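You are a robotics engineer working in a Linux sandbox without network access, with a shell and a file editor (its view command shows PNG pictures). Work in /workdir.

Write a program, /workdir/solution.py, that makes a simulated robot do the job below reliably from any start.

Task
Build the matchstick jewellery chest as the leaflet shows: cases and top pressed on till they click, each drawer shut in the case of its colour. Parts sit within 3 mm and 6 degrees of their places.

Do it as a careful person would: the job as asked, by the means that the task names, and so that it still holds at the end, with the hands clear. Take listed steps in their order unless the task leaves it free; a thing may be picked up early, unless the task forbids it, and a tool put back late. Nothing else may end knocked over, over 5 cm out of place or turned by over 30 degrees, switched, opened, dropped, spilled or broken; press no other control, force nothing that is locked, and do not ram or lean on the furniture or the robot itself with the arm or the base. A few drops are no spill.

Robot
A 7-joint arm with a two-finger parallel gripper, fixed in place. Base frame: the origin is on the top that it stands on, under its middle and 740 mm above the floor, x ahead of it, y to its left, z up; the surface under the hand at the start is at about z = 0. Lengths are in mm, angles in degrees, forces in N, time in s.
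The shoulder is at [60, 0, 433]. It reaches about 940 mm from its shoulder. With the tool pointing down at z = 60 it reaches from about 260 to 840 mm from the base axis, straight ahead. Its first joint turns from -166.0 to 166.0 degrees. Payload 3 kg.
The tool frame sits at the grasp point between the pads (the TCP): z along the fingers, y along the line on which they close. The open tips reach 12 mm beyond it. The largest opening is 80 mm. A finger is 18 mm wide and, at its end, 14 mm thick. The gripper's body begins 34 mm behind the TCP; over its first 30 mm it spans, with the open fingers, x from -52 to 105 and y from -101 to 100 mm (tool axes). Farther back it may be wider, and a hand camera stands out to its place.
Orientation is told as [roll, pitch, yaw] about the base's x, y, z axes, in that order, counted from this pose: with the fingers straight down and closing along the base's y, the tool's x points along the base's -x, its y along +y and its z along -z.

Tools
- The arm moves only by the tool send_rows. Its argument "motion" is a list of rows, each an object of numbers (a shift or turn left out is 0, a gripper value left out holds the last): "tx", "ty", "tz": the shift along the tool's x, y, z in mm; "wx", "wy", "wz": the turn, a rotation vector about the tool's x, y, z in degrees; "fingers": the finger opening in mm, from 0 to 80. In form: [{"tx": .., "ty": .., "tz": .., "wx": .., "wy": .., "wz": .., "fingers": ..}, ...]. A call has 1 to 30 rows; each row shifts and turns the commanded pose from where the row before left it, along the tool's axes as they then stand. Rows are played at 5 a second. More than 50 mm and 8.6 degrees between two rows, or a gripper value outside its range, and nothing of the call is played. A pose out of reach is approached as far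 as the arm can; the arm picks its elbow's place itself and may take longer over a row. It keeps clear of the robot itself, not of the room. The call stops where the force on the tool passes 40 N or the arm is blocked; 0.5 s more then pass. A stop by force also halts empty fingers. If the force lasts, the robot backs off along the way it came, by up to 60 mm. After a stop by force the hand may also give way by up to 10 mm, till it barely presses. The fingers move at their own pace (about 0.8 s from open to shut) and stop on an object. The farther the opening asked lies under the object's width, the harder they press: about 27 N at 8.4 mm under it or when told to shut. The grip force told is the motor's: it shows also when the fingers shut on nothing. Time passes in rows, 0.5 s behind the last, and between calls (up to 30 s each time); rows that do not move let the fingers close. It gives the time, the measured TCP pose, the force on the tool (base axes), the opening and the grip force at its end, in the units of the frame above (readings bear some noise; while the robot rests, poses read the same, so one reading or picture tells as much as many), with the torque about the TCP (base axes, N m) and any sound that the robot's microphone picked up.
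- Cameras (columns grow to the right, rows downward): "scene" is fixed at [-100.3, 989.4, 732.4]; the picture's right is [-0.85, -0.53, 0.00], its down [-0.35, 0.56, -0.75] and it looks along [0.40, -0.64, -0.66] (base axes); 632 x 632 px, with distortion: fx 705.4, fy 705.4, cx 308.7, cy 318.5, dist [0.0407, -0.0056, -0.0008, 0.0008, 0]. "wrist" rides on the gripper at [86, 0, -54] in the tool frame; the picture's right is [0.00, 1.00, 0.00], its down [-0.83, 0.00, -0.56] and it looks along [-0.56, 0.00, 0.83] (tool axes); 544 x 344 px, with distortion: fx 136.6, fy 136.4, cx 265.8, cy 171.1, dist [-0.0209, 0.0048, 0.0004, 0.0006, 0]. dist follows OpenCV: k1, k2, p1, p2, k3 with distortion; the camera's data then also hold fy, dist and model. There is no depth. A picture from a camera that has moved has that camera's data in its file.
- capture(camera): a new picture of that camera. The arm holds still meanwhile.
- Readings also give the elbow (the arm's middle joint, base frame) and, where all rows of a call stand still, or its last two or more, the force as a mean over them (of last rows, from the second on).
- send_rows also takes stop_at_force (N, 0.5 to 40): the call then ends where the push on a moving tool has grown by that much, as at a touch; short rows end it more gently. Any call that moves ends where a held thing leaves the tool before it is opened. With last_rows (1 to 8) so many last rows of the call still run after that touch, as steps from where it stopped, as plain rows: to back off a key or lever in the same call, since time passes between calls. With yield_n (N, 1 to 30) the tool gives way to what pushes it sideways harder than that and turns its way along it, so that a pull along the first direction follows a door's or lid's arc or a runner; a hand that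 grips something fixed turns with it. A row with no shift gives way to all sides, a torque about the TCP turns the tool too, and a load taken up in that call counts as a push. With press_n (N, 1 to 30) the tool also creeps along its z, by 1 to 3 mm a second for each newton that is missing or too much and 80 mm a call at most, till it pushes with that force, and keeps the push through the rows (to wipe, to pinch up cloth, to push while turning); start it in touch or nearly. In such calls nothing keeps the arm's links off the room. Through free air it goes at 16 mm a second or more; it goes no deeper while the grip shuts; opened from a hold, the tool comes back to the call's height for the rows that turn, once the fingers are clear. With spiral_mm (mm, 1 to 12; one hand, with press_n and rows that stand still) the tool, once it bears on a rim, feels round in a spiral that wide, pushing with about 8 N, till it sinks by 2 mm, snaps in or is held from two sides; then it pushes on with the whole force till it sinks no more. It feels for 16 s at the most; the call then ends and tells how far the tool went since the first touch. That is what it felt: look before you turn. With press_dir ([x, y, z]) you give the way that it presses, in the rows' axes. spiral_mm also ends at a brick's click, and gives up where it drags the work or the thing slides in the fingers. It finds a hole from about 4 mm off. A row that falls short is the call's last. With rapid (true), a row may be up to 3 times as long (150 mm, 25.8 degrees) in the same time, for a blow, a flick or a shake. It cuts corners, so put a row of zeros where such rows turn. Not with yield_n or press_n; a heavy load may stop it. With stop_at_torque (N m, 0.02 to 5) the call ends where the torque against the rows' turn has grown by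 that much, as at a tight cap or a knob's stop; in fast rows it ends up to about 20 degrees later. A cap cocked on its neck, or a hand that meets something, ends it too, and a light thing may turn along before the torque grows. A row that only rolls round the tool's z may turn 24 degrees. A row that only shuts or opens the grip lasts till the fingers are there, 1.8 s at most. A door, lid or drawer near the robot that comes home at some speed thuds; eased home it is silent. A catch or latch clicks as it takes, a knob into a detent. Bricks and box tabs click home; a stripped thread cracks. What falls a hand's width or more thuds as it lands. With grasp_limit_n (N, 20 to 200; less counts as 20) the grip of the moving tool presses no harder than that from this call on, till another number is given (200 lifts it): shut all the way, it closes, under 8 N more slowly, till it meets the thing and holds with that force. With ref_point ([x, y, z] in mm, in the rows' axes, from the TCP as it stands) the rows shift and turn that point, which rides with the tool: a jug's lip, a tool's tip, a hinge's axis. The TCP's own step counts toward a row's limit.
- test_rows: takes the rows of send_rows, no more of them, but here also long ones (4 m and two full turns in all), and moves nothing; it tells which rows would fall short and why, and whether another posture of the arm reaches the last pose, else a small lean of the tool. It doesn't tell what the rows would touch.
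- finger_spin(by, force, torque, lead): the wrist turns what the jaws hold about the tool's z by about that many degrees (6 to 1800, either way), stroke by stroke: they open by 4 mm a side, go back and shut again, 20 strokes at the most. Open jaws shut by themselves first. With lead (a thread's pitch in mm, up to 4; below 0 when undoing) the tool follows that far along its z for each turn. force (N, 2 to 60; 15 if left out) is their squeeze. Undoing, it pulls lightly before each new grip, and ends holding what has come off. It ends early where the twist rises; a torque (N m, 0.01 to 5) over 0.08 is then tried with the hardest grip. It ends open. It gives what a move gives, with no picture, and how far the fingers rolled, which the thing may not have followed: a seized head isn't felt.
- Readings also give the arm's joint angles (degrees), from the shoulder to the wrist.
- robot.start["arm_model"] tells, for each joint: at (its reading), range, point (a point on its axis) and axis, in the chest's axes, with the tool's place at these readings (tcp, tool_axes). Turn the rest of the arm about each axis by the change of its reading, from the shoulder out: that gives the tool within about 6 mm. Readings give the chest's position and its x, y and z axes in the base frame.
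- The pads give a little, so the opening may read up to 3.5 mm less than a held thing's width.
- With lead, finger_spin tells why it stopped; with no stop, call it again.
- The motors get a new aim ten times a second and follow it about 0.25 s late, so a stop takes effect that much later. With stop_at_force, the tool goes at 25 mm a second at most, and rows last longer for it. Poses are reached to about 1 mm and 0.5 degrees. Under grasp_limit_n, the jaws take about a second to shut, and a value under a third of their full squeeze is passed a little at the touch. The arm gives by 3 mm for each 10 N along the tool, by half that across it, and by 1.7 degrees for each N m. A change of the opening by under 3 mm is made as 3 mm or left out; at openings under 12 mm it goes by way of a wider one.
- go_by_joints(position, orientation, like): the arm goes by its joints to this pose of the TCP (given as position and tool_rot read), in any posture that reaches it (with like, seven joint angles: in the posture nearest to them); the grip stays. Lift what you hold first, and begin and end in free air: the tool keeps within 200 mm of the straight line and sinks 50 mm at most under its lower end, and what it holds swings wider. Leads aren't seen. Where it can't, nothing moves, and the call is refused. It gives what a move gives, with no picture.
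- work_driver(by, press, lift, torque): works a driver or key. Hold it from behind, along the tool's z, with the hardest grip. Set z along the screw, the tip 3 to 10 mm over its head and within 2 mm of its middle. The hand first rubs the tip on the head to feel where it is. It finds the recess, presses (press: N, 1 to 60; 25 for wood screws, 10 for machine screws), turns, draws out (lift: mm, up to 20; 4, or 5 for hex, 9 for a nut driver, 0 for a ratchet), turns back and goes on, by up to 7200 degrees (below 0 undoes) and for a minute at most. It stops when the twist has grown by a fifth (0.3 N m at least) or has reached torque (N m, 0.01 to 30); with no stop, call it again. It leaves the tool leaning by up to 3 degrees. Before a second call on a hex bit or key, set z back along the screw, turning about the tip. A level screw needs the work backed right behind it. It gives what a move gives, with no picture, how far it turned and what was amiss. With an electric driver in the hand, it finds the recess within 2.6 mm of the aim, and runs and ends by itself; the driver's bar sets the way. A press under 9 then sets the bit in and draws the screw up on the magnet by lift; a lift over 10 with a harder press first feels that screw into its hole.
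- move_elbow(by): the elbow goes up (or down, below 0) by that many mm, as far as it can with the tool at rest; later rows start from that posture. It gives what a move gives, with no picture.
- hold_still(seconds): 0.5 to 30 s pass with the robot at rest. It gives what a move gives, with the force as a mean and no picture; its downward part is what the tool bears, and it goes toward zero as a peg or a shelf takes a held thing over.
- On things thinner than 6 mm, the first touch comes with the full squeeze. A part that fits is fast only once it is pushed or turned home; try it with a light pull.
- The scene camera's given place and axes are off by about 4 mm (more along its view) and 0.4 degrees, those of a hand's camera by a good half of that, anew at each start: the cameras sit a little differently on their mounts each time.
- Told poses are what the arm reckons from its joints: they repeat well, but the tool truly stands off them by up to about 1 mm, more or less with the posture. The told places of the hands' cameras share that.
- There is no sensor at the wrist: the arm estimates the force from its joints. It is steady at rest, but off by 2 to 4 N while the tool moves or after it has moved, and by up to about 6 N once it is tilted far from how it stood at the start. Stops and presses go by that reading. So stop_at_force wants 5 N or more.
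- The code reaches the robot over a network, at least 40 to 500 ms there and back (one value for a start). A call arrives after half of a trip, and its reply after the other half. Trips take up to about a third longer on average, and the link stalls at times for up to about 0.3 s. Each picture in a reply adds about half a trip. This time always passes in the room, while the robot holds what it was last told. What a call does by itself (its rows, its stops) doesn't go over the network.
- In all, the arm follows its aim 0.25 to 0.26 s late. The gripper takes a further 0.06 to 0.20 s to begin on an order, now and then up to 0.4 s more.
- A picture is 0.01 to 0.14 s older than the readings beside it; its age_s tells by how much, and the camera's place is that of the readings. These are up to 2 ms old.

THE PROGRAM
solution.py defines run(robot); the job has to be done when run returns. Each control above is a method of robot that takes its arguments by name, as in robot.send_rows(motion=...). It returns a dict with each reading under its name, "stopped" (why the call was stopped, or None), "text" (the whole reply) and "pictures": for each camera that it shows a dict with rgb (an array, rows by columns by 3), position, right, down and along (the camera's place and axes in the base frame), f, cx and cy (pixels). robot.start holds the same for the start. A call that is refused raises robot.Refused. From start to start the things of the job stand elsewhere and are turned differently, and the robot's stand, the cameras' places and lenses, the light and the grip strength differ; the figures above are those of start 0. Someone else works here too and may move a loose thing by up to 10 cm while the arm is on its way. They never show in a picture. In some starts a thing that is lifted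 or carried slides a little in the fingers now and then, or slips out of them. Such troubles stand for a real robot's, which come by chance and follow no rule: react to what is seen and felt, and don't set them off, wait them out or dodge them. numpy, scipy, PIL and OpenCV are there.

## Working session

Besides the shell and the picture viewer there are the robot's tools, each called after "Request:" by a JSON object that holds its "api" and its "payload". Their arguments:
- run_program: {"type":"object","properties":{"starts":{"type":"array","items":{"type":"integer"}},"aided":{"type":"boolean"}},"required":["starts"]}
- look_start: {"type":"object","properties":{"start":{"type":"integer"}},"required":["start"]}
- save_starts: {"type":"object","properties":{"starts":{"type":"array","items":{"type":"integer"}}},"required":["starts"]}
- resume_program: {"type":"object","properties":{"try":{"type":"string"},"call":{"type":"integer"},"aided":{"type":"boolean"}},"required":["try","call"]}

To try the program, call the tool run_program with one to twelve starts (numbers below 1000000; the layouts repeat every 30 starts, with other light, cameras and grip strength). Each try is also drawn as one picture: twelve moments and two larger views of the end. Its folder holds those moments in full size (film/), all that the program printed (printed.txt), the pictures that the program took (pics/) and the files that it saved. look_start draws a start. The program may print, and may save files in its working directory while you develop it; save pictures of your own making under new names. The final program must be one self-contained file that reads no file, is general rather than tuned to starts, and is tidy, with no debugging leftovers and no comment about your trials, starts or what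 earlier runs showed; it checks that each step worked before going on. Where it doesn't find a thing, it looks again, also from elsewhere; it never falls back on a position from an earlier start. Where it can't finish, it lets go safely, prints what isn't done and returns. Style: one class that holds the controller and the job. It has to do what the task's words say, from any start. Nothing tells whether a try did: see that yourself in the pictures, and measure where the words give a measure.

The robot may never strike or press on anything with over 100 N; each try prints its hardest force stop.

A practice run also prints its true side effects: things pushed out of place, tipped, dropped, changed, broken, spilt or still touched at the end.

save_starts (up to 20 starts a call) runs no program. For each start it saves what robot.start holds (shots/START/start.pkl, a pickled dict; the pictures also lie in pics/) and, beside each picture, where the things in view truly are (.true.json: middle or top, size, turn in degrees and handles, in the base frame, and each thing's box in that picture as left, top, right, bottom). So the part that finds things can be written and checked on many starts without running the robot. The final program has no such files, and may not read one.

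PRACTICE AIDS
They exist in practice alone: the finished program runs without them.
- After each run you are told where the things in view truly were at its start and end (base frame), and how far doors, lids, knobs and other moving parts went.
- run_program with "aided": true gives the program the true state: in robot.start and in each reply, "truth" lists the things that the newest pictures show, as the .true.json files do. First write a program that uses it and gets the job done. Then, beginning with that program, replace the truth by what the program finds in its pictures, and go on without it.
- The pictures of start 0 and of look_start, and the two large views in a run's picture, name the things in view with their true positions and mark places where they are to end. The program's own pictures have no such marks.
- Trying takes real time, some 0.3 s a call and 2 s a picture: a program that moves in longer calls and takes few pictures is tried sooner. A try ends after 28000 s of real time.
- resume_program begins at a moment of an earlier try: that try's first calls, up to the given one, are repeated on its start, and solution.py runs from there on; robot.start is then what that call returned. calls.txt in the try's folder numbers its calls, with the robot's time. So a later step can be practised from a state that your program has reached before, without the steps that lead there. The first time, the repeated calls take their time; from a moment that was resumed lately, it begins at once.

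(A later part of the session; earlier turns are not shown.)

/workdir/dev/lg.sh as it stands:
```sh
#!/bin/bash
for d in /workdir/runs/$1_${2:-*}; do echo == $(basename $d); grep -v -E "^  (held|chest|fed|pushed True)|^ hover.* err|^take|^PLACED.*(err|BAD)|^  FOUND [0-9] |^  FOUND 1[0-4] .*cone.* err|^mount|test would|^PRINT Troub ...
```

Request:
{"api": "run_program", "payload": {"starts": [218,219,220,221,222,224,225,226], "aided": true}}

```text
start 218: the program ran to its end; ended at 1027 s after 585 calls; force stops 0; side effects: none; picture: runs/038_start218/film.png
truly, at the start (base frame, mm): red little drawer middle [328.0, 180.0, 36.0], turned -90.0 degrees; green little drawer middle [228.0, 280.0, 36.0], turned -90.0 degrees; blue little drawer middle [228.0, 180.0, 36.0], turned -90.0 degrees; yellow little drawer middle [328.0, 280.0, 36.0], turned -90.0 degrees; little mirror middle [429.0, 425.0, 60.0], turned -90.0 degrees; ring cone middle [425.0, 175.0, 45.0], turned -90.0 degrees; ring cone middle [425.0, 120.0, 45.0], turned -90.0 degrees; red drawer case middle [237.0, 705.0, 44.0], turned -90.0 degrees; green drawer case middle [367.0, 585.0, 44.0], turned -90.0 degrees; blue drawer case middle [237.0, 585.0, 44.0], turned -90.0 degrees; yellow drawer case middle [367.0, 705.0, 44.0], turned -90.0 degrees; chest top middle [425.0, 265.0, 40.0], turned -90.0 degrees; jewellery chest leaflet middle [589.0, 432.0, 133.0], turned -90.0 degrees
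truly, at the end (base frame, mm): red little drawer middle [279.0, 426.0, 58.0], turned -90.0 degrees; green little drawer middle [279.0, 425.0, 88.0], turned -90.0 degrees; blue little drawer middle [279.0, 426.0, 118.0], turned -90.0 degrees; yellow little drawer middle [279.0, 426.0, 148.0], turned -90.0 degrees; little mirror middle [306.0, 425.0, 202.0], turned -90.0 degrees; ring cone middle [276.0, 399.0, 194.0], turned -25.0 degrees; ring cone middle [277.0, 452.0, 194.0], turned 98.0 degrees; red drawer case middle [287.0, 426.0, 58.0], turned -90.0 degrees; green drawer case middle [287.0, 426.0, 88.0], turned -90.0 degrees; blue drawer case middle [287.0, 426.0, 118.0], turned -90.0 degrees; yellow drawer case middle [287.0, 426.0, 148.0], turned -90.0 degrees; chest top middle [287.0, 426.0, 174.0], turned -90.0 degrees; chest foot middle [287.0, 426.0, 36.0], turned -90.0 degrees; drawer work board middle [317.0, 425.0, 19.0], turned -90.0 degrees; jewellery chest leaflet middle [589.0, 432.0, 133.0], turned -90.0 degrees

start 219: the program ran to its end; ended at 1099 s after 655 calls; force stops 0; side effects: none; picture: runs/038_start219/film.png
truly, at the start (base frame, mm): red little drawer middle [230.0, -228.0, 36.0], turned 180.0 degrees; green little drawer middle [330.0, -128.0, 36.0], turned 180.0 degrees; blue little drawer middle [230.0, -128.0, 36.0], turned 180.0 degrees; yellow little drawer middle [330.0, -228.0, 36.0], turned 180.0 degrees; little mirror middle [475.0, -329.0, 60.0], turned 180.0 degrees; ring cone middle [225.0, -325.0, 45.0], turned 180.0 degrees; ring cone middle [170.0, -325.0, 45.0], turned 180.0 degrees; red drawer case middle [755.0, -137.0, 44.0], turned 180.0 degrees; green drawer case middle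 [635.0, -267.0, 44.0], turned 180.0 degrees; blue drawer case middle [635.0, -137.0, 44.0], turned 180.0 degrees; yellow drawer case middle [755.0, -267.0, 44.0], turned 180.0 degrees; chest top middle [315.0, -325.0, 40.0], turned 180.0 degrees; chest foot middle [475.0, -187.0, 36.0], turned 180.0 degrees; drawer work board middle [475.0, -217.0, 19.0], turned 180.0 degrees
truly, at the end (base frame, mm): red little drawer middle [476.0, -179.0, 58.0], turned 180.0 degrees; green little drawer middle [476.0, -179.0, 88.0], turned -180.0 degrees; blue little drawer middle [475.0, -179.0, 118.0], turned 180.0 degrees; yellow little drawer middle [476.0, -179.0, 148.0], turned -180.0 degrees; little mirror middle [476.0, -207.0, 202.0], turned -180.0 degrees; ring cone middle [502.0, -176.0, 194.0], turned -116.0 degrees; ring cone middle [449.0, -177.0, 194.0], turned -101.0 degrees; red drawer case middle [475.0, -187.0, 58.0], turned 180.0 degrees; green drawer case middle [475.0, -187.0, 88.0], turned 180.0 degrees; blue drawer case middle [475.0, -187.0, 118.0], turned 180.0 degrees; yellow drawer case middle [475.0, -187.0, 148.0], turned 180.0 degrees; chest top middle [475.0, -187.0, 174.0], turned 180.0 degrees; chest foot middle [475.0, -187.0, 36.0], turned -180.0 degrees; drawer work board middle [475.0, -217.0, 19.0], turned 180.0 degrees; jewellery chest leaflet middle [515.0, -497.0, 133.0], turned -180.0 degrees

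start 220: the program ran to its end; ended at 855 s after 548 calls; force stops 0; side effects: none; picture: runs/038_start220/film.png
truly, at the start (base frame, mm): red little drawer middle [278.0, 180.0, 36.0], turned -90.0 degrees; green little drawer middle [178.0, 280.0, 36.0], turned -90.0 degrees; blue little drawer middle [178.0, 180.0, 36.0], turned -90.0 degrees; yellow little drawer middle [278.0, 280.0, 36.0], turned -90.0 degrees; little mirror middle [379.0, 425.0, 60.0], turned -90.0 degrees; ring cone middle [375.0, 175.0, 45.0], turned -90.0 degrees; ring cone middle [375.0, 120.0, 45.0], turned -90.0 degrees; red drawer case middle [187.0, 705.0, 44.0], turned -90.0 degrees; green drawer case middle [317.0, 585.0, 44.0], turned -90.0 degrees; blue drawer case middle [187.0, 585.0, 44.0], turned -90.0 degrees; yellow drawer case middle [317.0, 705.0, 44.0], turned -90.0 degrees; chest top middle [375.0, 265.0, 40.0], turned -90.0 degrees; jewellery chest leaflet middle [545.0, 338.0, 133.0], turned -91.0 degrees
truly, at the end (base frame, mm): red little drawer middle [229.0, 425.0, 58.0], turned -90.0 degrees; green little drawer middle [229.0, 425.0, 88.0], turned -90.0 degrees; blue little drawer middle [229.0, 425.0, 118.0], turned -90.0 degrees; yellow little drawer middle [229.0, 425.0, 148.0], turned -90.0 degrees; little mirror middle [256.0, 425.0, 202.0], turned -90.0 degrees; ring cone middle [227.0, 452.0, 194.0], turned -24.0 degrees; ring cone middle [227.0, 398.0, 194.0], turned -19.0 degrees; red drawer case middle [237.0, 425.0, 58.0], turned -90.0 degrees; green drawer case middle [237.0, 425.0, 88.0], turned -90.0 degrees; blue drawer case middle [237.0, 425.0, 118.0], turned -90.0 degrees; yellow drawer case middle [237.0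, 425.0, 148.0], turned -90.0 degrees; chest top middle [237.0, 425.0, 174.0], turned -90.0 degrees; chest foot middle [237.0, 425.0, 36.0], turned -90.0 degrees; drawer work board middle [267.0, 425.0, 19.0], turned -90.0 degrees; jewellery chest leaflet middle [545.0, 338.0, 133.0], turned -91.0 degrees

start 221: the program ran to its end; ended at 852 s after 562 calls; force stops 0; side effects: none; picture: runs/038_start221/film.png
truly, at the start (base frame, mm): red little drawer middle [328.0, 180.0, 36.0], turned -90.0 degrees; green little drawer middle [228.0, 280.0, 36.0], turned -90.0 degrees; blue little drawer middle [228.0, 180.0, 36.0], turned -90.0 degrees; yellow little drawer middle [328.0, 280.0, 36.0], turned -90.0 degrees; little mirror middle [429.0, 425.0, 60.0], turned -90.0 degrees; ring cone middle [425.0, 175.0, 45.0], turned -90.0 degrees; ring cone middle [425.0, 120.0, 45.0], turned -90.0 degrees; red drawer case middle [237.0, 705.0, 44.0], turned -90.0 degrees; green drawer case middle [367.0, 585.0, 44.0], turned -90.0 degrees; blue drawer case middle [237.0, 585.0, 44.0], turned -90.0 degrees; yellow drawer case middle [367.0, 705.0, 44.0], turned -90.0 degrees; chest top middle [425.0, 265.0, 40.0], turned -90.0 degrees; chest foot middle [287.0, 425.0, 36.0], turned -90.0 degrees; drawer work board middle [317.0, 425.0, 19.0], turned -90.0 degrees; jewellery chest leaflet middle [592.0, 419.0, 133.0], turned -93.0 degrees
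truly, at the end (base frame, mm): red little drawer middle [279.0, 425.0, 58.0], turned -90.0 degrees; green little drawer middle [279.0, 425.0, 88.0], turned -90.0 degrees; blue little drawer middle [279.0, 425.0, 118.0], turned -90.0 degrees; yellow little drawer middle [279.0, 425.0, 148.0], turned -90.0 degrees; little mirror middle [306.0, 425.0, 202.0], turned -90.0 degrees; ring cone middle [276.0, 398.0, 194.0], turned -13.0 degrees; ring cone middle [275.0, 452.0, 194.0], turned 94.0 degrees; red drawer case middle [287.0, 425.0, 58.0], turned -90.0 degrees; green drawer case middle [287.0, 425.0, 88.0], turned -90.0 degrees; blue drawer case middle [287.0, 425.0, 118.0], turned -90.0 degrees; yellow drawer case middle [287.0, 425.0, 148.0], turned -90.0 degrees; chest top middle [287.0, 425.0, 174.0], turned -90.0 degrees; chest foot middle [287.0, 425.0, 36.0], turned -90.0 degrees; drawer work board middle [317.0, 425.0, 19.0], turned -90.0 degrees; jewellery chest leaflet middle [592.0, 419.0, 133.0], turned -93.0 degrees

start 222: the program ran to its end; ended at 855 s after 540 calls; force stops 0; side effects: none; picture: runs/038_start222/film.png
truly, at the start (base frame, mm): red little drawer middle [328.0, 180.0, 36.0], turned -90.0 degrees; green little drawer middle [228.0, 280.0, 36.0], turned -90.0 degrees; blue little drawer middle [228.0, 180.0, 36.0], turned -90.0 degrees; yellow little drawer middle [328.0, 280.0, 36.0], turned -90.0 degrees; little mirror middle [429.0, 425.0, 60.0], turned -90.0 degrees; ring cone middle [425.0, 175.0, 45.0], turned -90.0 degrees; ring cone middle [425.0, 120.0, 45.0], turned -90.0 degrees; red drawer case middle [237.0, 705.0, 44.0], turned -90.0 degrees; green drawer case middle [367.0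, 585.0, 44.0], turned -90.0 degrees; blue drawer case middle [237.0, 585.0, 44.0], turned -90.0 degrees; yellow drawer case middle [367.0, 705.0, 44.0], turned -90.0 degrees; chest top middle [425.0, 265.0, 40.0], turned -90.0 degrees; jewellery chest leaflet middle [591.0, 450.0, 133.0], turned -90.0 degrees; chest foot middle [287.0, 425.0, 36.0], turned -90.0 degrees
truly, at the end (base frame, mm): red little drawer middle [279.0, 425.0, 58.0], turned -90.0 degrees; green little drawer middle [279.0, 425.0, 88.0], turned -90.0 degrees; blue little drawer middle [279.0, 425.0, 118.0], turned -90.0 degrees; yellow little drawer middle [279.0, 425.0, 148.0], turned -90.0 degrees; little mirror middle [306.0, 425.0, 202.0], turned -90.0 degrees; ring cone middle [276.0, 452.0, 194.0], turned -33.0 degrees; ring cone middle [276.0, 398.0, 194.0], turned -15.0 degrees; red drawer case middle [287.0, 425.0, 58.0], turned -90.0 degrees; green drawer case middle [287.0, 425.0, 88.0], turned -90.0 degrees; blue drawer case middle [287.0, 425.0, 118.0], turned -90.0 degrees; yellow drawer case middle [287.0, 425.0, 148.0], turned -90.0 degrees; chest top middle [287.0, 425.0, 174.0], turned -90.0 degrees; chest foot middle [287.0, 425.0, 36.0], turned -90.0 degrees; drawer work board middle [317.0, 425.0, 19.0], turned -90.0 degrees; jewellery chest leaflet middle [591.0, 450.0, 133.0], turned -90.0 degrees

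start 224: the program ran to its end; ended at 1244 s after 599 calls; force stops 0; side effects: none; picture: runs/038_start224/film.png
truly, at the start (base frame, mm): red little drawer middle [328.0, 180.0, 36.0], turned -90.0 degrees; green little drawer middle [228.0, 280.0, 36.0], turned -90.0 degrees; blue little drawer middle [228.0, 180.0, 36.0], turned -90.0 degrees; yellow little drawer middle [328.0, 280.0, 36.0], turned -90.0 degrees; little mirror middle [429.0, 425.0, 60.0], turned -90.0 degrees; ring cone middle [425.0, 175.0, 45.0], turned -90.0 degrees; ring cone middle [425.0, 120.0, 45.0], turned -90.0 degrees; red drawer case middle [237.0, 705.0, 44.0], turned -90.0 degrees; green drawer case middle [367.0, 585.0, 44.0], turned -90.0 degrees; blue drawer case middle [237.0, 585.0, 44.0], turned -90.0 degrees; yellow drawer case middle [367.0, 705.0, 44.0], turned -90.0 degrees; chest top middle [425.0, 265.0, 40.0], turned -90.0 degrees; chest foot middle [287.0, 425.0, 36.0], turned -90.0 degrees; drawer work board middle [317.0, 425.0, 19.0], turned -90.0 degrees
truly, at the end (base frame, mm): red little drawer middle [279.0, 425.0, 58.0], turned -90.0 degrees; green little drawer middle [279.0, 425.0, 88.0], turned -90.0 degrees; blue little drawer middle [279.0, 426.0, 118.0], turned -90.0 degrees; yellow little drawer middle [279.0, 425.0, 148.0], turned -90.0 degrees; little mirror middle [307.0, 425.0, 202.0], turned -90.0 degrees; ring cone middle [276.0, 452.0, 194.0], turned -17.0 degrees; ring cone middle [277.0, 399.0, 194.0], turned 74.0 degrees; red drawer case middle [287.0, 425.0, 58.0], turned -90.0 degrees; green drawer case middle [287.0, 425.0, 88.0], turned -90.0 degrees; blue drawer case middle [287.0, 425.0, 118.0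], turned -90.0 degrees; yellow drawer case middle [287.0, 425.0, 148.0], turned -90.0 degrees; chest top middle [287.0, 425.0, 174.0], turned -90.0 degrees; chest foot middle [287.0, 425.0, 36.0], turned -90.0 degrees; drawer work board middle [317.0, 425.0, 19.0], turned -90.0 degrees; jewellery chest leaflet middle [591.0, 397.0, 133.0], turned -91.0 degrees

start 225: the program ran to its end; ended at 1092 s after 603 calls; force stops 0; side effects: none; picture: runs/038_start225/film.png
truly, at the start (base frame, mm): red little drawer middle [328.0, 130.0, 36.0], turned -90.0 degrees; green little drawer middle [228.0, 230.0, 36.0], turned -90.0 degrees; blue little drawer middle [228.0, 130.0, 36.0], turned -90.0 degrees; yellow little drawer middle [328.0, 230.0, 36.0], turned -90.0 degrees; little mirror middle [429.0, 375.0, 60.0], turned -90.0 degrees; ring cone middle [425.0, 125.0, 45.0], turned -90.0 degrees; ring cone middle [425.0, 70.0, 45.0], turned -90.0 degrees; red drawer case middle [237.0, 655.0, 44.0], turned -90.0 degrees; green drawer case middle [367.0, 535.0, 44.0], turned -90.0 degrees; blue drawer case middle [237.0, 535.0, 44.0], turned -90.0 degrees; yellow drawer case middle [367.0, 655.0, 44.0], turned -90.0 degrees; chest top middle [425.0, 215.0, 40.0], turned -90.0 degrees
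truly, at the end (base frame, mm): red little drawer middle [279.0, 376.0, 58.0], turned -90.0 degrees; green little drawer middle [279.0, 375.0, 88.0], turned -90.0 degrees; blue little drawer middle [279.0, 376.0, 118.0], turned -90.0 degrees; yellow little drawer middle [279.0, 376.0, 148.0], turned -90.0 degrees; little mirror middle [306.0, 375.0, 202.0], turned -90.0 degrees; ring cone middle [276.0, 403.0, 194.0], turned -2.0 degrees; ring cone middle [276.0, 349.0, 194.0], turned 0.0 degrees; red drawer case middle [287.0, 375.0, 58.0], turned -90.0 degrees; green drawer case middle [287.0, 375.0, 88.0], turned -90.0 degrees; blue drawer case middle [287.0, 375.0, 118.0], turned -90.0 degrees; yellow drawer case middle [287.0, 375.0, 148.0], turned -90.0 degrees; chest top middle [287.0, 375.0, 174.0], turned -90.0 degrees; chest foot middle [287.0, 375.0, 36.0], turned -90.0 degrees; drawer work board middle [317.0, 375.0, 19.0], turned -90.0 degrees; jewellery chest leaflet middle [582.0, 403.0, 133.0], turned -90.0 degrees

start 226: the program ran to its end; ended at 874 s after 531 calls; force stops 0; side effects: none; picture: runs/038_start226/film.png
truly, at the start (base frame, mm): red little drawer middle [328.0, 180.0, 36.0], turned -90.0 degrees; green little drawer middle [228.0, 280.0, 36.0], turned -90.0 degrees; blue little drawer middle [228.0, 180.0, 36.0], turned -90.0 degrees; yellow little drawer middle [328.0, 280.0, 36.0], turned -90.0 degrees; little mirror middle [429.0, 425.0, 60.0], turned -90.0 degrees; ring cone middle [425.0, 175.0, 45.0], turned -90.0 degrees; ring cone middle [425.0, 120.0, 45.0], turned -90.0 degrees; red drawer case middle [237.0, 705.0, 44.0], turned -90.0 degrees; green drawer case middle [367.0,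 585.0, 44.0], turned -90.0 degrees; blue drawer case middle [237.0, 585.0, 44.0], turned -90.0 degrees; yellow drawer case middle [367.0, 705.0, 44.0], turned -90.0 degrees; chest top middle [425.0, 265.0, 40.0], turned -90.0 degrees; chest foot middle [287.0, 425.0, 36.0], turned -90.0 degrees; drawer work board middle [317.0, 425.0, 19.0], turned -90.0 degrees; jewellery chest leaflet middle [592.0, 366.0, 133.0], turned -91.0 degrees
truly, at the end (base frame, mm): red little drawer middle [278.0, 425.0, 58.0], turned -91.0 degrees; green little drawer middle [279.0, 426.0, 88.0], turned -90.0 degrees; blue little drawer middle [279.0, 425.0, 118.0], turned -90.0 degrees; yellow little drawer middle [278.0, 425.0, 148.0], turned -90.0 degrees; little mirror middle [306.0, 425.0, 202.0], turned -90.0 degrees; ring cone middle [276.0, 452.0, 194.0], turned -26.0 degrees; ring cone middle [276.0, 399.0, 194.0], turned -8.0 degrees; red drawer case middle [287.0, 425.0, 58.0], turned -90.0 degrees; green drawer case middle [287.0, 425.0, 88.0], turned -90.0 degrees; blue drawer case middle [287.0, 425.0, 118.0], turned -90.0 degrees; yellow drawer case middle [287.0, 425.0, 148.0], turned -90.0 degrees; chest top middle [287.0, 425.0, 174.0], turned -90.0 degrees; chest foot middle [287.0, 425.0, 36.0], turned -90.0 degrees; drawer work board middle [317.0, 425.0, 19.0], turned -90.0 degrees; jewellery chest leaflet middle [592.0, 366.0, 133.0], turned -91.0 degrees
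```

```bash
cd /workdir/dev/v2; ../lg.sh 038 "" 25; cat /workdir/runs/038_start218/printed.txt | head; ls /workdir/runs/038_start218 | grep -v snap
```

```text
== 038_start218
  #207 329s send_rows [357.2, 564.2, 128.3] [0.1, -2.5, 0.2] 10.2 ['stopped in row 19: the held thing left the tool; the commanded pose is now the mea
PRINT Trouble: the red drawer slipped out of the fingers.
  FOUND 33 red drawer [ 86.5 103.5   0.2] err [-0.2  0.5  0.1] a-1 t0/0 1.44
  looked 5 31s True [([80.0, 103.0, 10.0], 0)]
  travel True 6.7s [ -54.6 -144.6   40.2] [  59.   30.   -3.  160.  -10.  -10. -114.]
  LEANS 1.2 47 [-0.5 -0.1  0.7 -0.1] 66.0/0.36 87.1/0.42 err [-0.2 -0.2 -0.9] a-0 t1/1
  LEANS 0.7 48 [-0.2 -0.2  0.6  0.1] 73.3/0.37 91.2/0.42 err [ 0.1 -0.2  0.1] a-0 t1/0
PRINT The chest is built.
END cpu 193 drift 0.10 0.37
== 038_start219
  #267 413s send_rows [401.6, -94.1, 96.2] [1.9, -0.1, 0.4] 15.0 ['stopped in row 4: the held thing left the tool; the commanded pose is now the measu
PRINT Trouble: the green drawer slipped out of the fingers.
  FOUND 40 green drawer [ -56.5 -128.7    0.3] err [-0.6  0.4  0.6] a0 t0/0 1.45
  looked 4 17s True [([-63.0, -129.0, 9.0], 0)]
  LEANS 0.8 44 [-0.7 -0.1  0.5  0.2] 68.1/0.37 82.5/0.42 err [0.1 0.1 0.3] a0 t1/0
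  #343 556s send_rows [549.6, -275.4, 131.9] [0.4, -3.0, -3.4] 0.0 ['stopped in row 23: the held thing left the tool; the commanded pose is now the me
PRINT Trouble: the blue drawer slipped out of the fingers.
  FOUND 52 blue drawer [97.9 54.2  0.4] err [-0.6  0.4  0.7] a-0 t0/0 1.41
  looked 5 29s True [([91.0, 54.0, 9.0], 0)]
  SLID 70 [ 1.2  0.3 -4.5  5.4] 2.5/0.19 6.3/0.25 6.8/0.26 BAD [ 1.2  0.2 22.2] a0 t5/0
  LEANS 4.6 70 [-0.3 -0.1  2.4 -0.2] -4.7/0.10 23.4/0.50 err [ 0.6  0.1 -1.8] a-0 t5/5
  SLID 71 [ 2.2 -0.  -0.1  5.9] -2.8/0.10 2.9/0.20 3.0/0.20 BAD [-0.8 -0.  21.1] a0 t6/6
  LEANS 3.0 71 [-1.1 -0.   1.9  0.1] 12.2/0.23 46.4/0.51 err [-0.9  0.2 -1.3] a0 t3/3
  SLID 72 [  1.4   0.  -10.4   7.8] -2.3/0.11 5.6/0.26 5.8/0.26 BAD [-2.7  0.  10.8] a0 t8/13
  LEANS 2.3 72 [ 0.4 -0.5  1.  -0.2] 15.9/0.25 36.5/0.37 err [ 0.7 -0.3 -1.1] a-0 t2/2
  SLID 73 [ -1.9  -0.2 -13.6 -19.1] 1.5/0.18 21.8/0.59 24.0/0.60 err [ 1.2 -0.2  0.2] a1 t19/21
  LEANS 4.0 74 [-1.  -0.1  1.9 -0.3] -5.7/0.08 17.9/0.45 err [ 0.   0.1 -1.2] a-0 t4/4
PRINT Trouble: the mirror cannot be lined up with its seat.
  #524 889s send_rows [623.8, -112.7, 119.8] [-0.4, -0.2, -2.0] 32.2 ['stopped in row 16: the held thing left the tool; the commanded pose is now the 
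PRINT Trouble: the mirror slipped out of the fingers.
  FOUND 79 mirror [-82.1 154.7   0.4] err [0.3 0.8 0.3] a-0 t0/0 1.37
  looked 5 21s True [([-82.0, 154.0, 33.0], 0)]
PRINT The chest is built.
END cpu 233 drift 0.10 0.45
== 038_start220
 hover 11 green case 0.33/0.07 False
  FOUND 11 green case [ 66.7 108.1   0.5] err [ 0.6 -0.2  0.3] a0 t0/0 1.13
  LEANS 0.9 42 [-0.6 -0.4  0.8  0.3] 46.6/0.30 57.6/0.33 err [-0.5 -0.8  0.5] a0 t1/0
  SLID 53 [-0.   0.1 -3.5 -1.7] 19.1/0.37 30.2/0.51 30.4/0.51 err [-0.4 -0.1  0.4] a-0 t2/1
  SLID 55 [-0.4  0.3 -0.6 -3.8] 23.5/0.50 39.0/0.62 39.1/0.63 err [-0.  -0.3 -0.7] a0 t4/5
PRINT The chest is built.
END cpu 160 drift 0.05 0.30
== 038_start221
  pushed False [-0.2  0.5  8.3] 9N
PRINT The chest is built.
END cpu 147 drift 0.00 0.17
== 038_start222
PRINT The chest is built.
END cpu 155 drift 0.00 0.24
== 038_start224
  SLID 24 [ 2.   0.2 -2.6 -0.8] 9.7/0.25 15.1/0.31 14.9/0.31 err [-0.3  0.6 -0.5] a-0 t1/1
  LEANS 1.2 40 [ 0.   0.4  1.5 -0.1] 43.3/0.29 58.7/0.34 err [-0.3 -0.8  0.2] a-0 t1/1
  #520 1069s send_rows [326.9, 272.8, 209.5] [0.9, -1.1, -1.3] 0.0 ['heard: thud', 'stopped in row 10: the held thing left the tool; the commanded pos
PRINT Trouble: the right cone slipped out of the fingers.
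  FOUND 72 right cone [  27.4 -171.5   11. ] err [-0.7 -0.5  0.5] a0 t104/104 1.43
  looked 5 14s True [([-11.0, 28.0, 167.0], 0), ([19.0, -157.0, 6.0], 104)]
  LEANS 1.9 76 [-4.5  0.5 -0.3  0.1] 3.7/0.20 6.3/0.23 BAD [-4.7 -0.6 -0.6] a0 t2/0
  LEANS 0.5 78 [-1.2  0.8  0.   0.3] 1.3/0.16 4.0/0.19 err [-1.6 -0.4 -0.2] a0 t0/0
PRINT The chest is built.
END cpu 193 drift 0.10 0.51
== 038_start225
 hover 11 green case 0.28/0.11 False
  FOUND 16 green case [137.1  92.4   0. ] err [-0.2  0.3  0.4] a-0 t0/0 1.35
  looked 5 15s True [([137.0, 92.0, 17.0], 0)]
  #233 390s send_rows [411.7, 339.2, 136.3] [0.6, -2.0, 2.0] 9.2 ['stopped in row 12: the held thing left the tool; the commanded pose is now the meas
PRINT Trouble: the red drawer slipped out of the fingers.
  FOUND 38 red drawer [123.5 -53.5   5.4] err [-0.9 -0.3  0.9] a-0 t13/13 1.45
  looked 5 22s True [([117.0, -55.0, 14.0], 13)]
PRINT The chest is built.
END cpu 188 drift 0.00 0.45
== 038_start226
PRINT The chest is built.
END cpu 146 drift 0.10 0.99
calls.txt
film
film.png
log.txt
pics
printed.txt
solution.py
```

```bash
cd /workdir/dev/v2; export OMP_NUM_THREADS=1; sed -n '/^take mirror/,/PLACED mirror/p' /workdir/runs/038_start219/log.txt | cut -c1-170; python sv.py 038 219 "[69,70,71,72,73,74]" 3 1.6 1 "(130,20,410,300)"; grep -h SLID /workdir/runs/0[23]*/log.txt | awk '{print}' | sed -E 's/ +/ /g' | cut -c1-120 | awk -F'[][]' '{split($2,a," "); if (a[3]<-6||a[3]>6||a[4]>8||a[4]<-8||a[1]>5||a[1]<-5) print}' | head -30
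```

```text
take mirror [ 0.  0. 42.] [-0.  15.   0.  92.3] #489 t820
 hover 69 mirror 1.27/0.54 err [ 1.   0.  -0.2] a-0 t0/0
  SLID 70 [ 1.2  0.3 -4.5  5.4] 2.5/0.19 6.3/0.25 6.8/0.26 BAD [ 1.2  0.2 22.2] a0 t5/0
  LEANS 4.6 70 [-0.3 -0.1  2.4 -0.2] -4.7/0.10 23.4/0.50 err [ 0.6  0.1 -1.8] a-0 t5/5
  SLID 71 [ 2.2 -0.  -0.1  5.9] -2.8/0.10 2.9/0.20 3.0/0.20 BAD [-0.8 -0.  21.1] a0 t6/6
  LEANS 3.0 71 [-1.1 -0.   1.9  0.1] 12.2/0.23 46.4/0.51 err [-0.9  0.2 -1.3] a0 t3/3
  SLID 72 [  1.4   0.  -10.4   7.8] -2.3/0.11 5.6/0.26 5.8/0.26 BAD [-2.7  0.  10.8] a0 t8/13
  LEANS 2.3 72 [ 0.4 -0.5  1.  -0.2] 15.9/0.25 36.5/0.37 err [ 0.7 -0.3 -1.1] a-0 t2/2
  SLID 73 [ -1.9  -0.2 -13.6 -19.1] 1.5/0.18 21.8/0.59 24.0/0.60 err [ 1.2 -0.2  0.2] a1 t19/21
  chest 73 [ 0.   0.1 -0.1 -0.2] 57.4/0.45 57.7/0.45 
  held 74 [-0.1  0.  -0.1 -0.4] 23.1/0.59 24.2/0.60 err [ 0.2  0.5 -0.3] a-0 t0/1
  LEANS 4.0 74 [-1.  -0.1  1.9 -0.3] -5.7/0.08 17.9/0.45 err [ 0.   0.1 -1.2] a-0 t4/4
PRINT Trouble: the mirror cannot be lined up with its seat.
  #524 889s send_rows [623.8, -112.7, 119.8] [-0.4, -0.2, -2.0] 32.2 ['stopped in row 16: the held thing left the tool; the commanded pose is now the measured one']
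PRINT Trouble: the mirror slipped out of the fingers.
  FOUND 79 mirror [-82.1 154.7   0.4] err [0.3 0.8 0.3] a-0 t0/0 1.37
  looked 5 21s True [([-82.0, 154.0, 33.0], 0)]
take mirror [ 0.  0. 42.] [ -0.4  15.    0.  119.7] #547 t922
 hover 80 mirror 1.32/0.62 err [0.3 0.6 0.3] a0 t0/0
  held 81 [ 0.2  0.1 -0.   0.1] 21.7/0.49 22.0/0.50 err [0.4 0.2 0.2] a0 t0/0
  chest 81 [ 0.1 -0.1 -0.2 -0. ] 31.3/0.37 33.8/0.38 
  held 82 [ 0.1  0.1 -0.1  0. ] 19.9/0.46 20.1/0.47 err [1.2 0.5 0.1] a0 t0/0
  chest 82 [ 0.1  0.1 -0.3 -0. ] 33.6/0.37 36.2/0.39 
  pushed False [ 0.5  0.6 -0.1] 9N
  pushed False [ 0.5  0.6 -0.1] 9N
  chest 83 [ 0.3  0.1 -0.  -0.1] 21.2/0.33 23.1/0.33 
PLACED mirror 83 [ 0.1  0.3 -0.1 -0.2 -0.7 -0. ] err [ 0.3  0.3 -0.3] a0 t0/0 #580 t986
 SLID 57 [ 0.9 -0.2 -0.8 12.7] 16.3/0.51 30.0/0.71 30.2/0.72 err [ 1. -0.3 -0.3] a-0 t13/12
 SLID 72 [ 3.3 -0.5 3.1 -9.3] 0.0/0.16 0.5/0.23 1.5/0.40 BAD [-2.7 2.6 1.9] a0 t9/0
 SLID 20 [ -5.2 -1.2 10.7 -14.6] 2.1/0.17 5.1/0.21 6.1/0.21 BAD [-3.6 -1.2 10.4] a1 t14/11
 SLID 21 [ 0.4 -0.1 -9. 0.8] 18.0/0.34 41.9/0.63 42.0/0.64 err [-0.8 -2. 1. ] a0 t1/1
 SLID 38 [ 0.2 0.2 -13.8 0.2] -0.0/0.15 20.8/0.53 20.7/0.54 err [-1.2 0.4 -0.4] a-0 t0/0
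 SLID 62 [ -0.7 -0. -16.2 -0.3] 4.4/0.22 22.7/0.62 27.7/0.66 err [ 0.1 -0. 0.9] a-0 t0/0
 SLID 54 [-2.8 -0. -7.9 10. ] 9.6/0.26 31.9/0.52 31.7/0.52 err [-0.1 -0. -0.5] a0 t10/9
 SLID 33 [ 4.6 0.3 11.4 -8.7] 0.2/0.15 16.4/0.36 17.1/0.36 BAD [ 5.2 0.7 10.9] a90 t9/0
 SLID 23 [ -0.7 0. -16.1 0.8] -5.5/0.09 25.6/0.48 26.6/0.50 err [ 0.3 0.2 -0.7] a-1 t1/0
 SLID 14 [-2.3 0.4 9.6 -3.9] 11.6/0.37 12.6/0.37 13.5/0.39 BAD [ 2.8 -0.6 6.4] a0 t4/0
 SLID 15 [10. -0. 2.1 4.2] 5.1/0.24 16.9/0.47 17.2/0.48 err [2.2 0.2 0.7] a-0 t85/86
 SLID 147 [ -1.8 0.1 1.3 -11.1] 2.8/0.66 4.4/0.59 4.6/0.61 BAD [1.4 0.3 0.6] a0 t11/0
 SLID 18 [ 1.4 0.2 4.1 -16.9] -0.2/0.15 32.3/0.49 34.4/0.51 BAD [-106.4 137.6 67.1] a131 t107/180
 SLID 72 [ 1.4 0. -10.4 7.8] -2.3/0.11 5.6/0.26 5.8/0.26 BAD [-2.7 0. 10.8] a0 t8/13
 SLID 73 [ -1.9 -0.2 -13.6 -19.1] 1.5/0.18 21.8/0.59 24.0/0.60 err [ 1.2 -0.2 0.2] a1 t19/21
```

View /workdir/tmp/a.png

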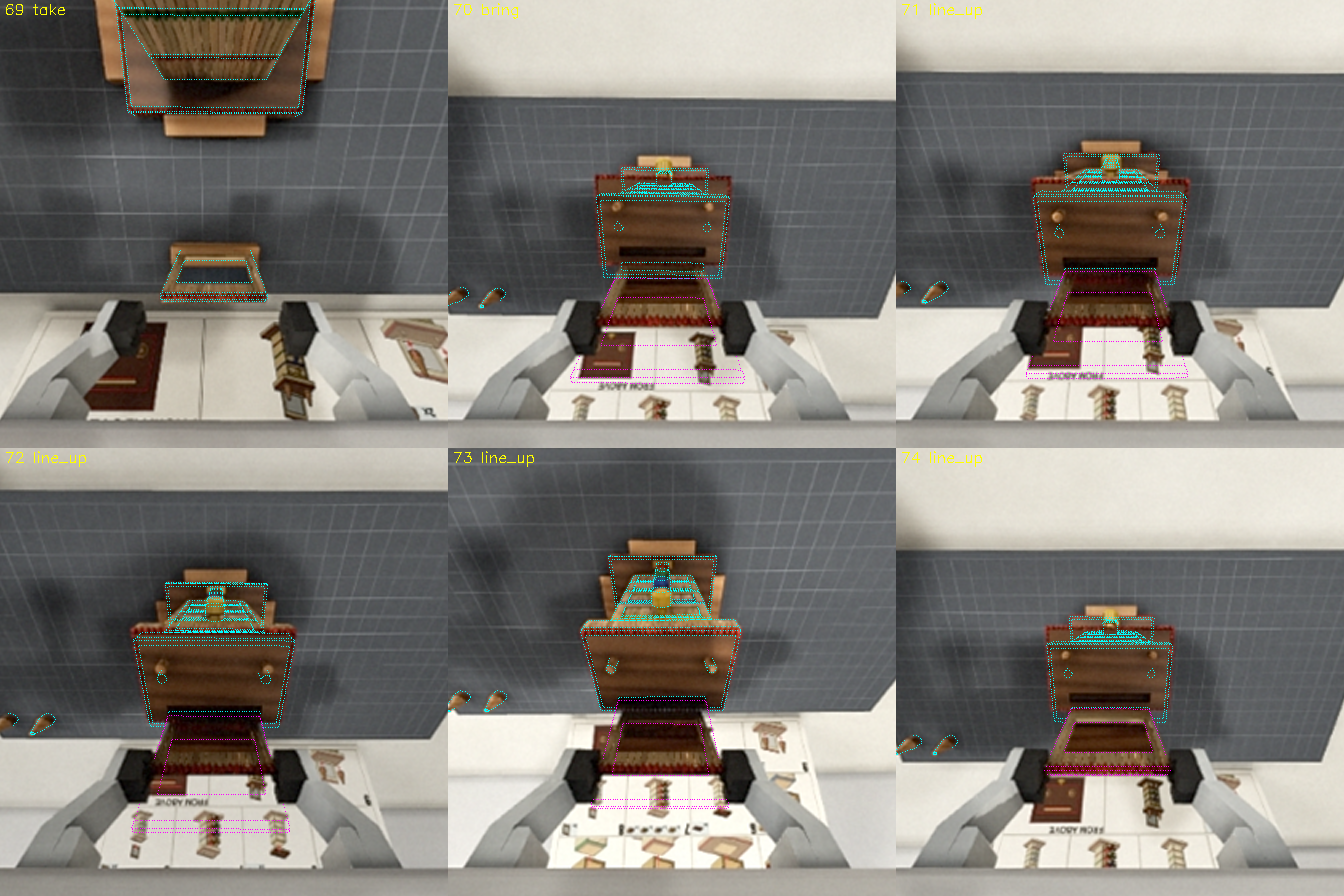

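```bash
cd /workdir/dev/v2; export OMP_NUM_THREADS=1; sed -n '/FOUND 72 right cone/,$p' /workdir/runs/038_start224/log.txt | cut -c1-150; python sv.py 038 224 "[73,75,76,77,78,79]" 3 1.6 1 "(130,20,410,300)"; cat /workdir/runs/03[1-8]*/log.txt | grep -E "^  chest" | sed -E 's/.*\] //' | awk '{split($1,a,"/"); print a[2]}' | sort -n | awk '{v[NR]=$1} END{print NR, v[1], v[int(NR*.005)], v[int(NR*.02)], v[int(NR*.1)], v[int(NR*.5)]}'
```

```text
  FOUND 72 right cone [  27.4 -171.5   11. ] err [-0.7 -0.5  0.5] a0 t104/104 1.43
  looked 5 14s True [([-11.0, 28.0, 167.0], 0), ([19.0, -157.0, 6.0], 104)]
take right cone [-4.9 -0.   5.2] [-56.7   6.    0.  144.2] #544 t1121
 hover 73 right cone 1.58/0.61 err [-0.9 -0.9  0.4] a0 t104/104
  held 74 [-0.1  0.  -0.  -0. ] 1.9/0.38 2.1/0.41 err [-1.  -0.4 -0.3] a0 t104/104
take right cone [-8.9  0.  13.8] [ 90.  -24.    0.   28.2] #566 t1182
 hover 75 right cone 1.20/0.34 err [-1.8 -2.7  0.4] a0 t104/104
  held 76 [ 0.  -0.1 -0.   0. ] 1.5/0.37 1.5/0.37 err [-1.2 -0.3  1.8] a0 t0/1
  LEANS 1.9 76 [-4.5  0.5 -0.3  0.1] 3.7/0.20 6.3/0.23 BAD [-4.7 -0.6 -0.6] a0 t2/0
  held 77 [-0.  -0.1 -0.   0. ] 2.3/0.50 2.6/0.57 err [-1.3 -0.6  1.6] a0 t0/1
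  chest 77 [0.3 1.  0.  0.2] 5.6/0.21 7.9/0.24 
  pushed False [0.4 0.2 1.8] 8N
  pushed False [0.4 0.2 1.8] 8N
  LEANS 0.5 78 [-1.2  0.8  0.   0.3] 1.3/0.16 4.0/0.19 err [-1.6 -0.4 -0.2] a0 t0/0
PLACED right cone 78 [ 0.3 -0.6  0.1  0.  -0.   0. ] err [-1.5 -1.2 -0.7] a0 t0/0 #598 t1239
PRINT The chest is built.
END cpu 193 drift 0.10 0.51
1239 0.19 0.21 0.25 0.32 0.44Traceback (most recent call last):
  File "/workdir/dev/v2/sv.py", line 28, in <module>
    b,v,s=load(fs[k]); bodies=[]
               ~~^^^
IndexError: list index out of range
```

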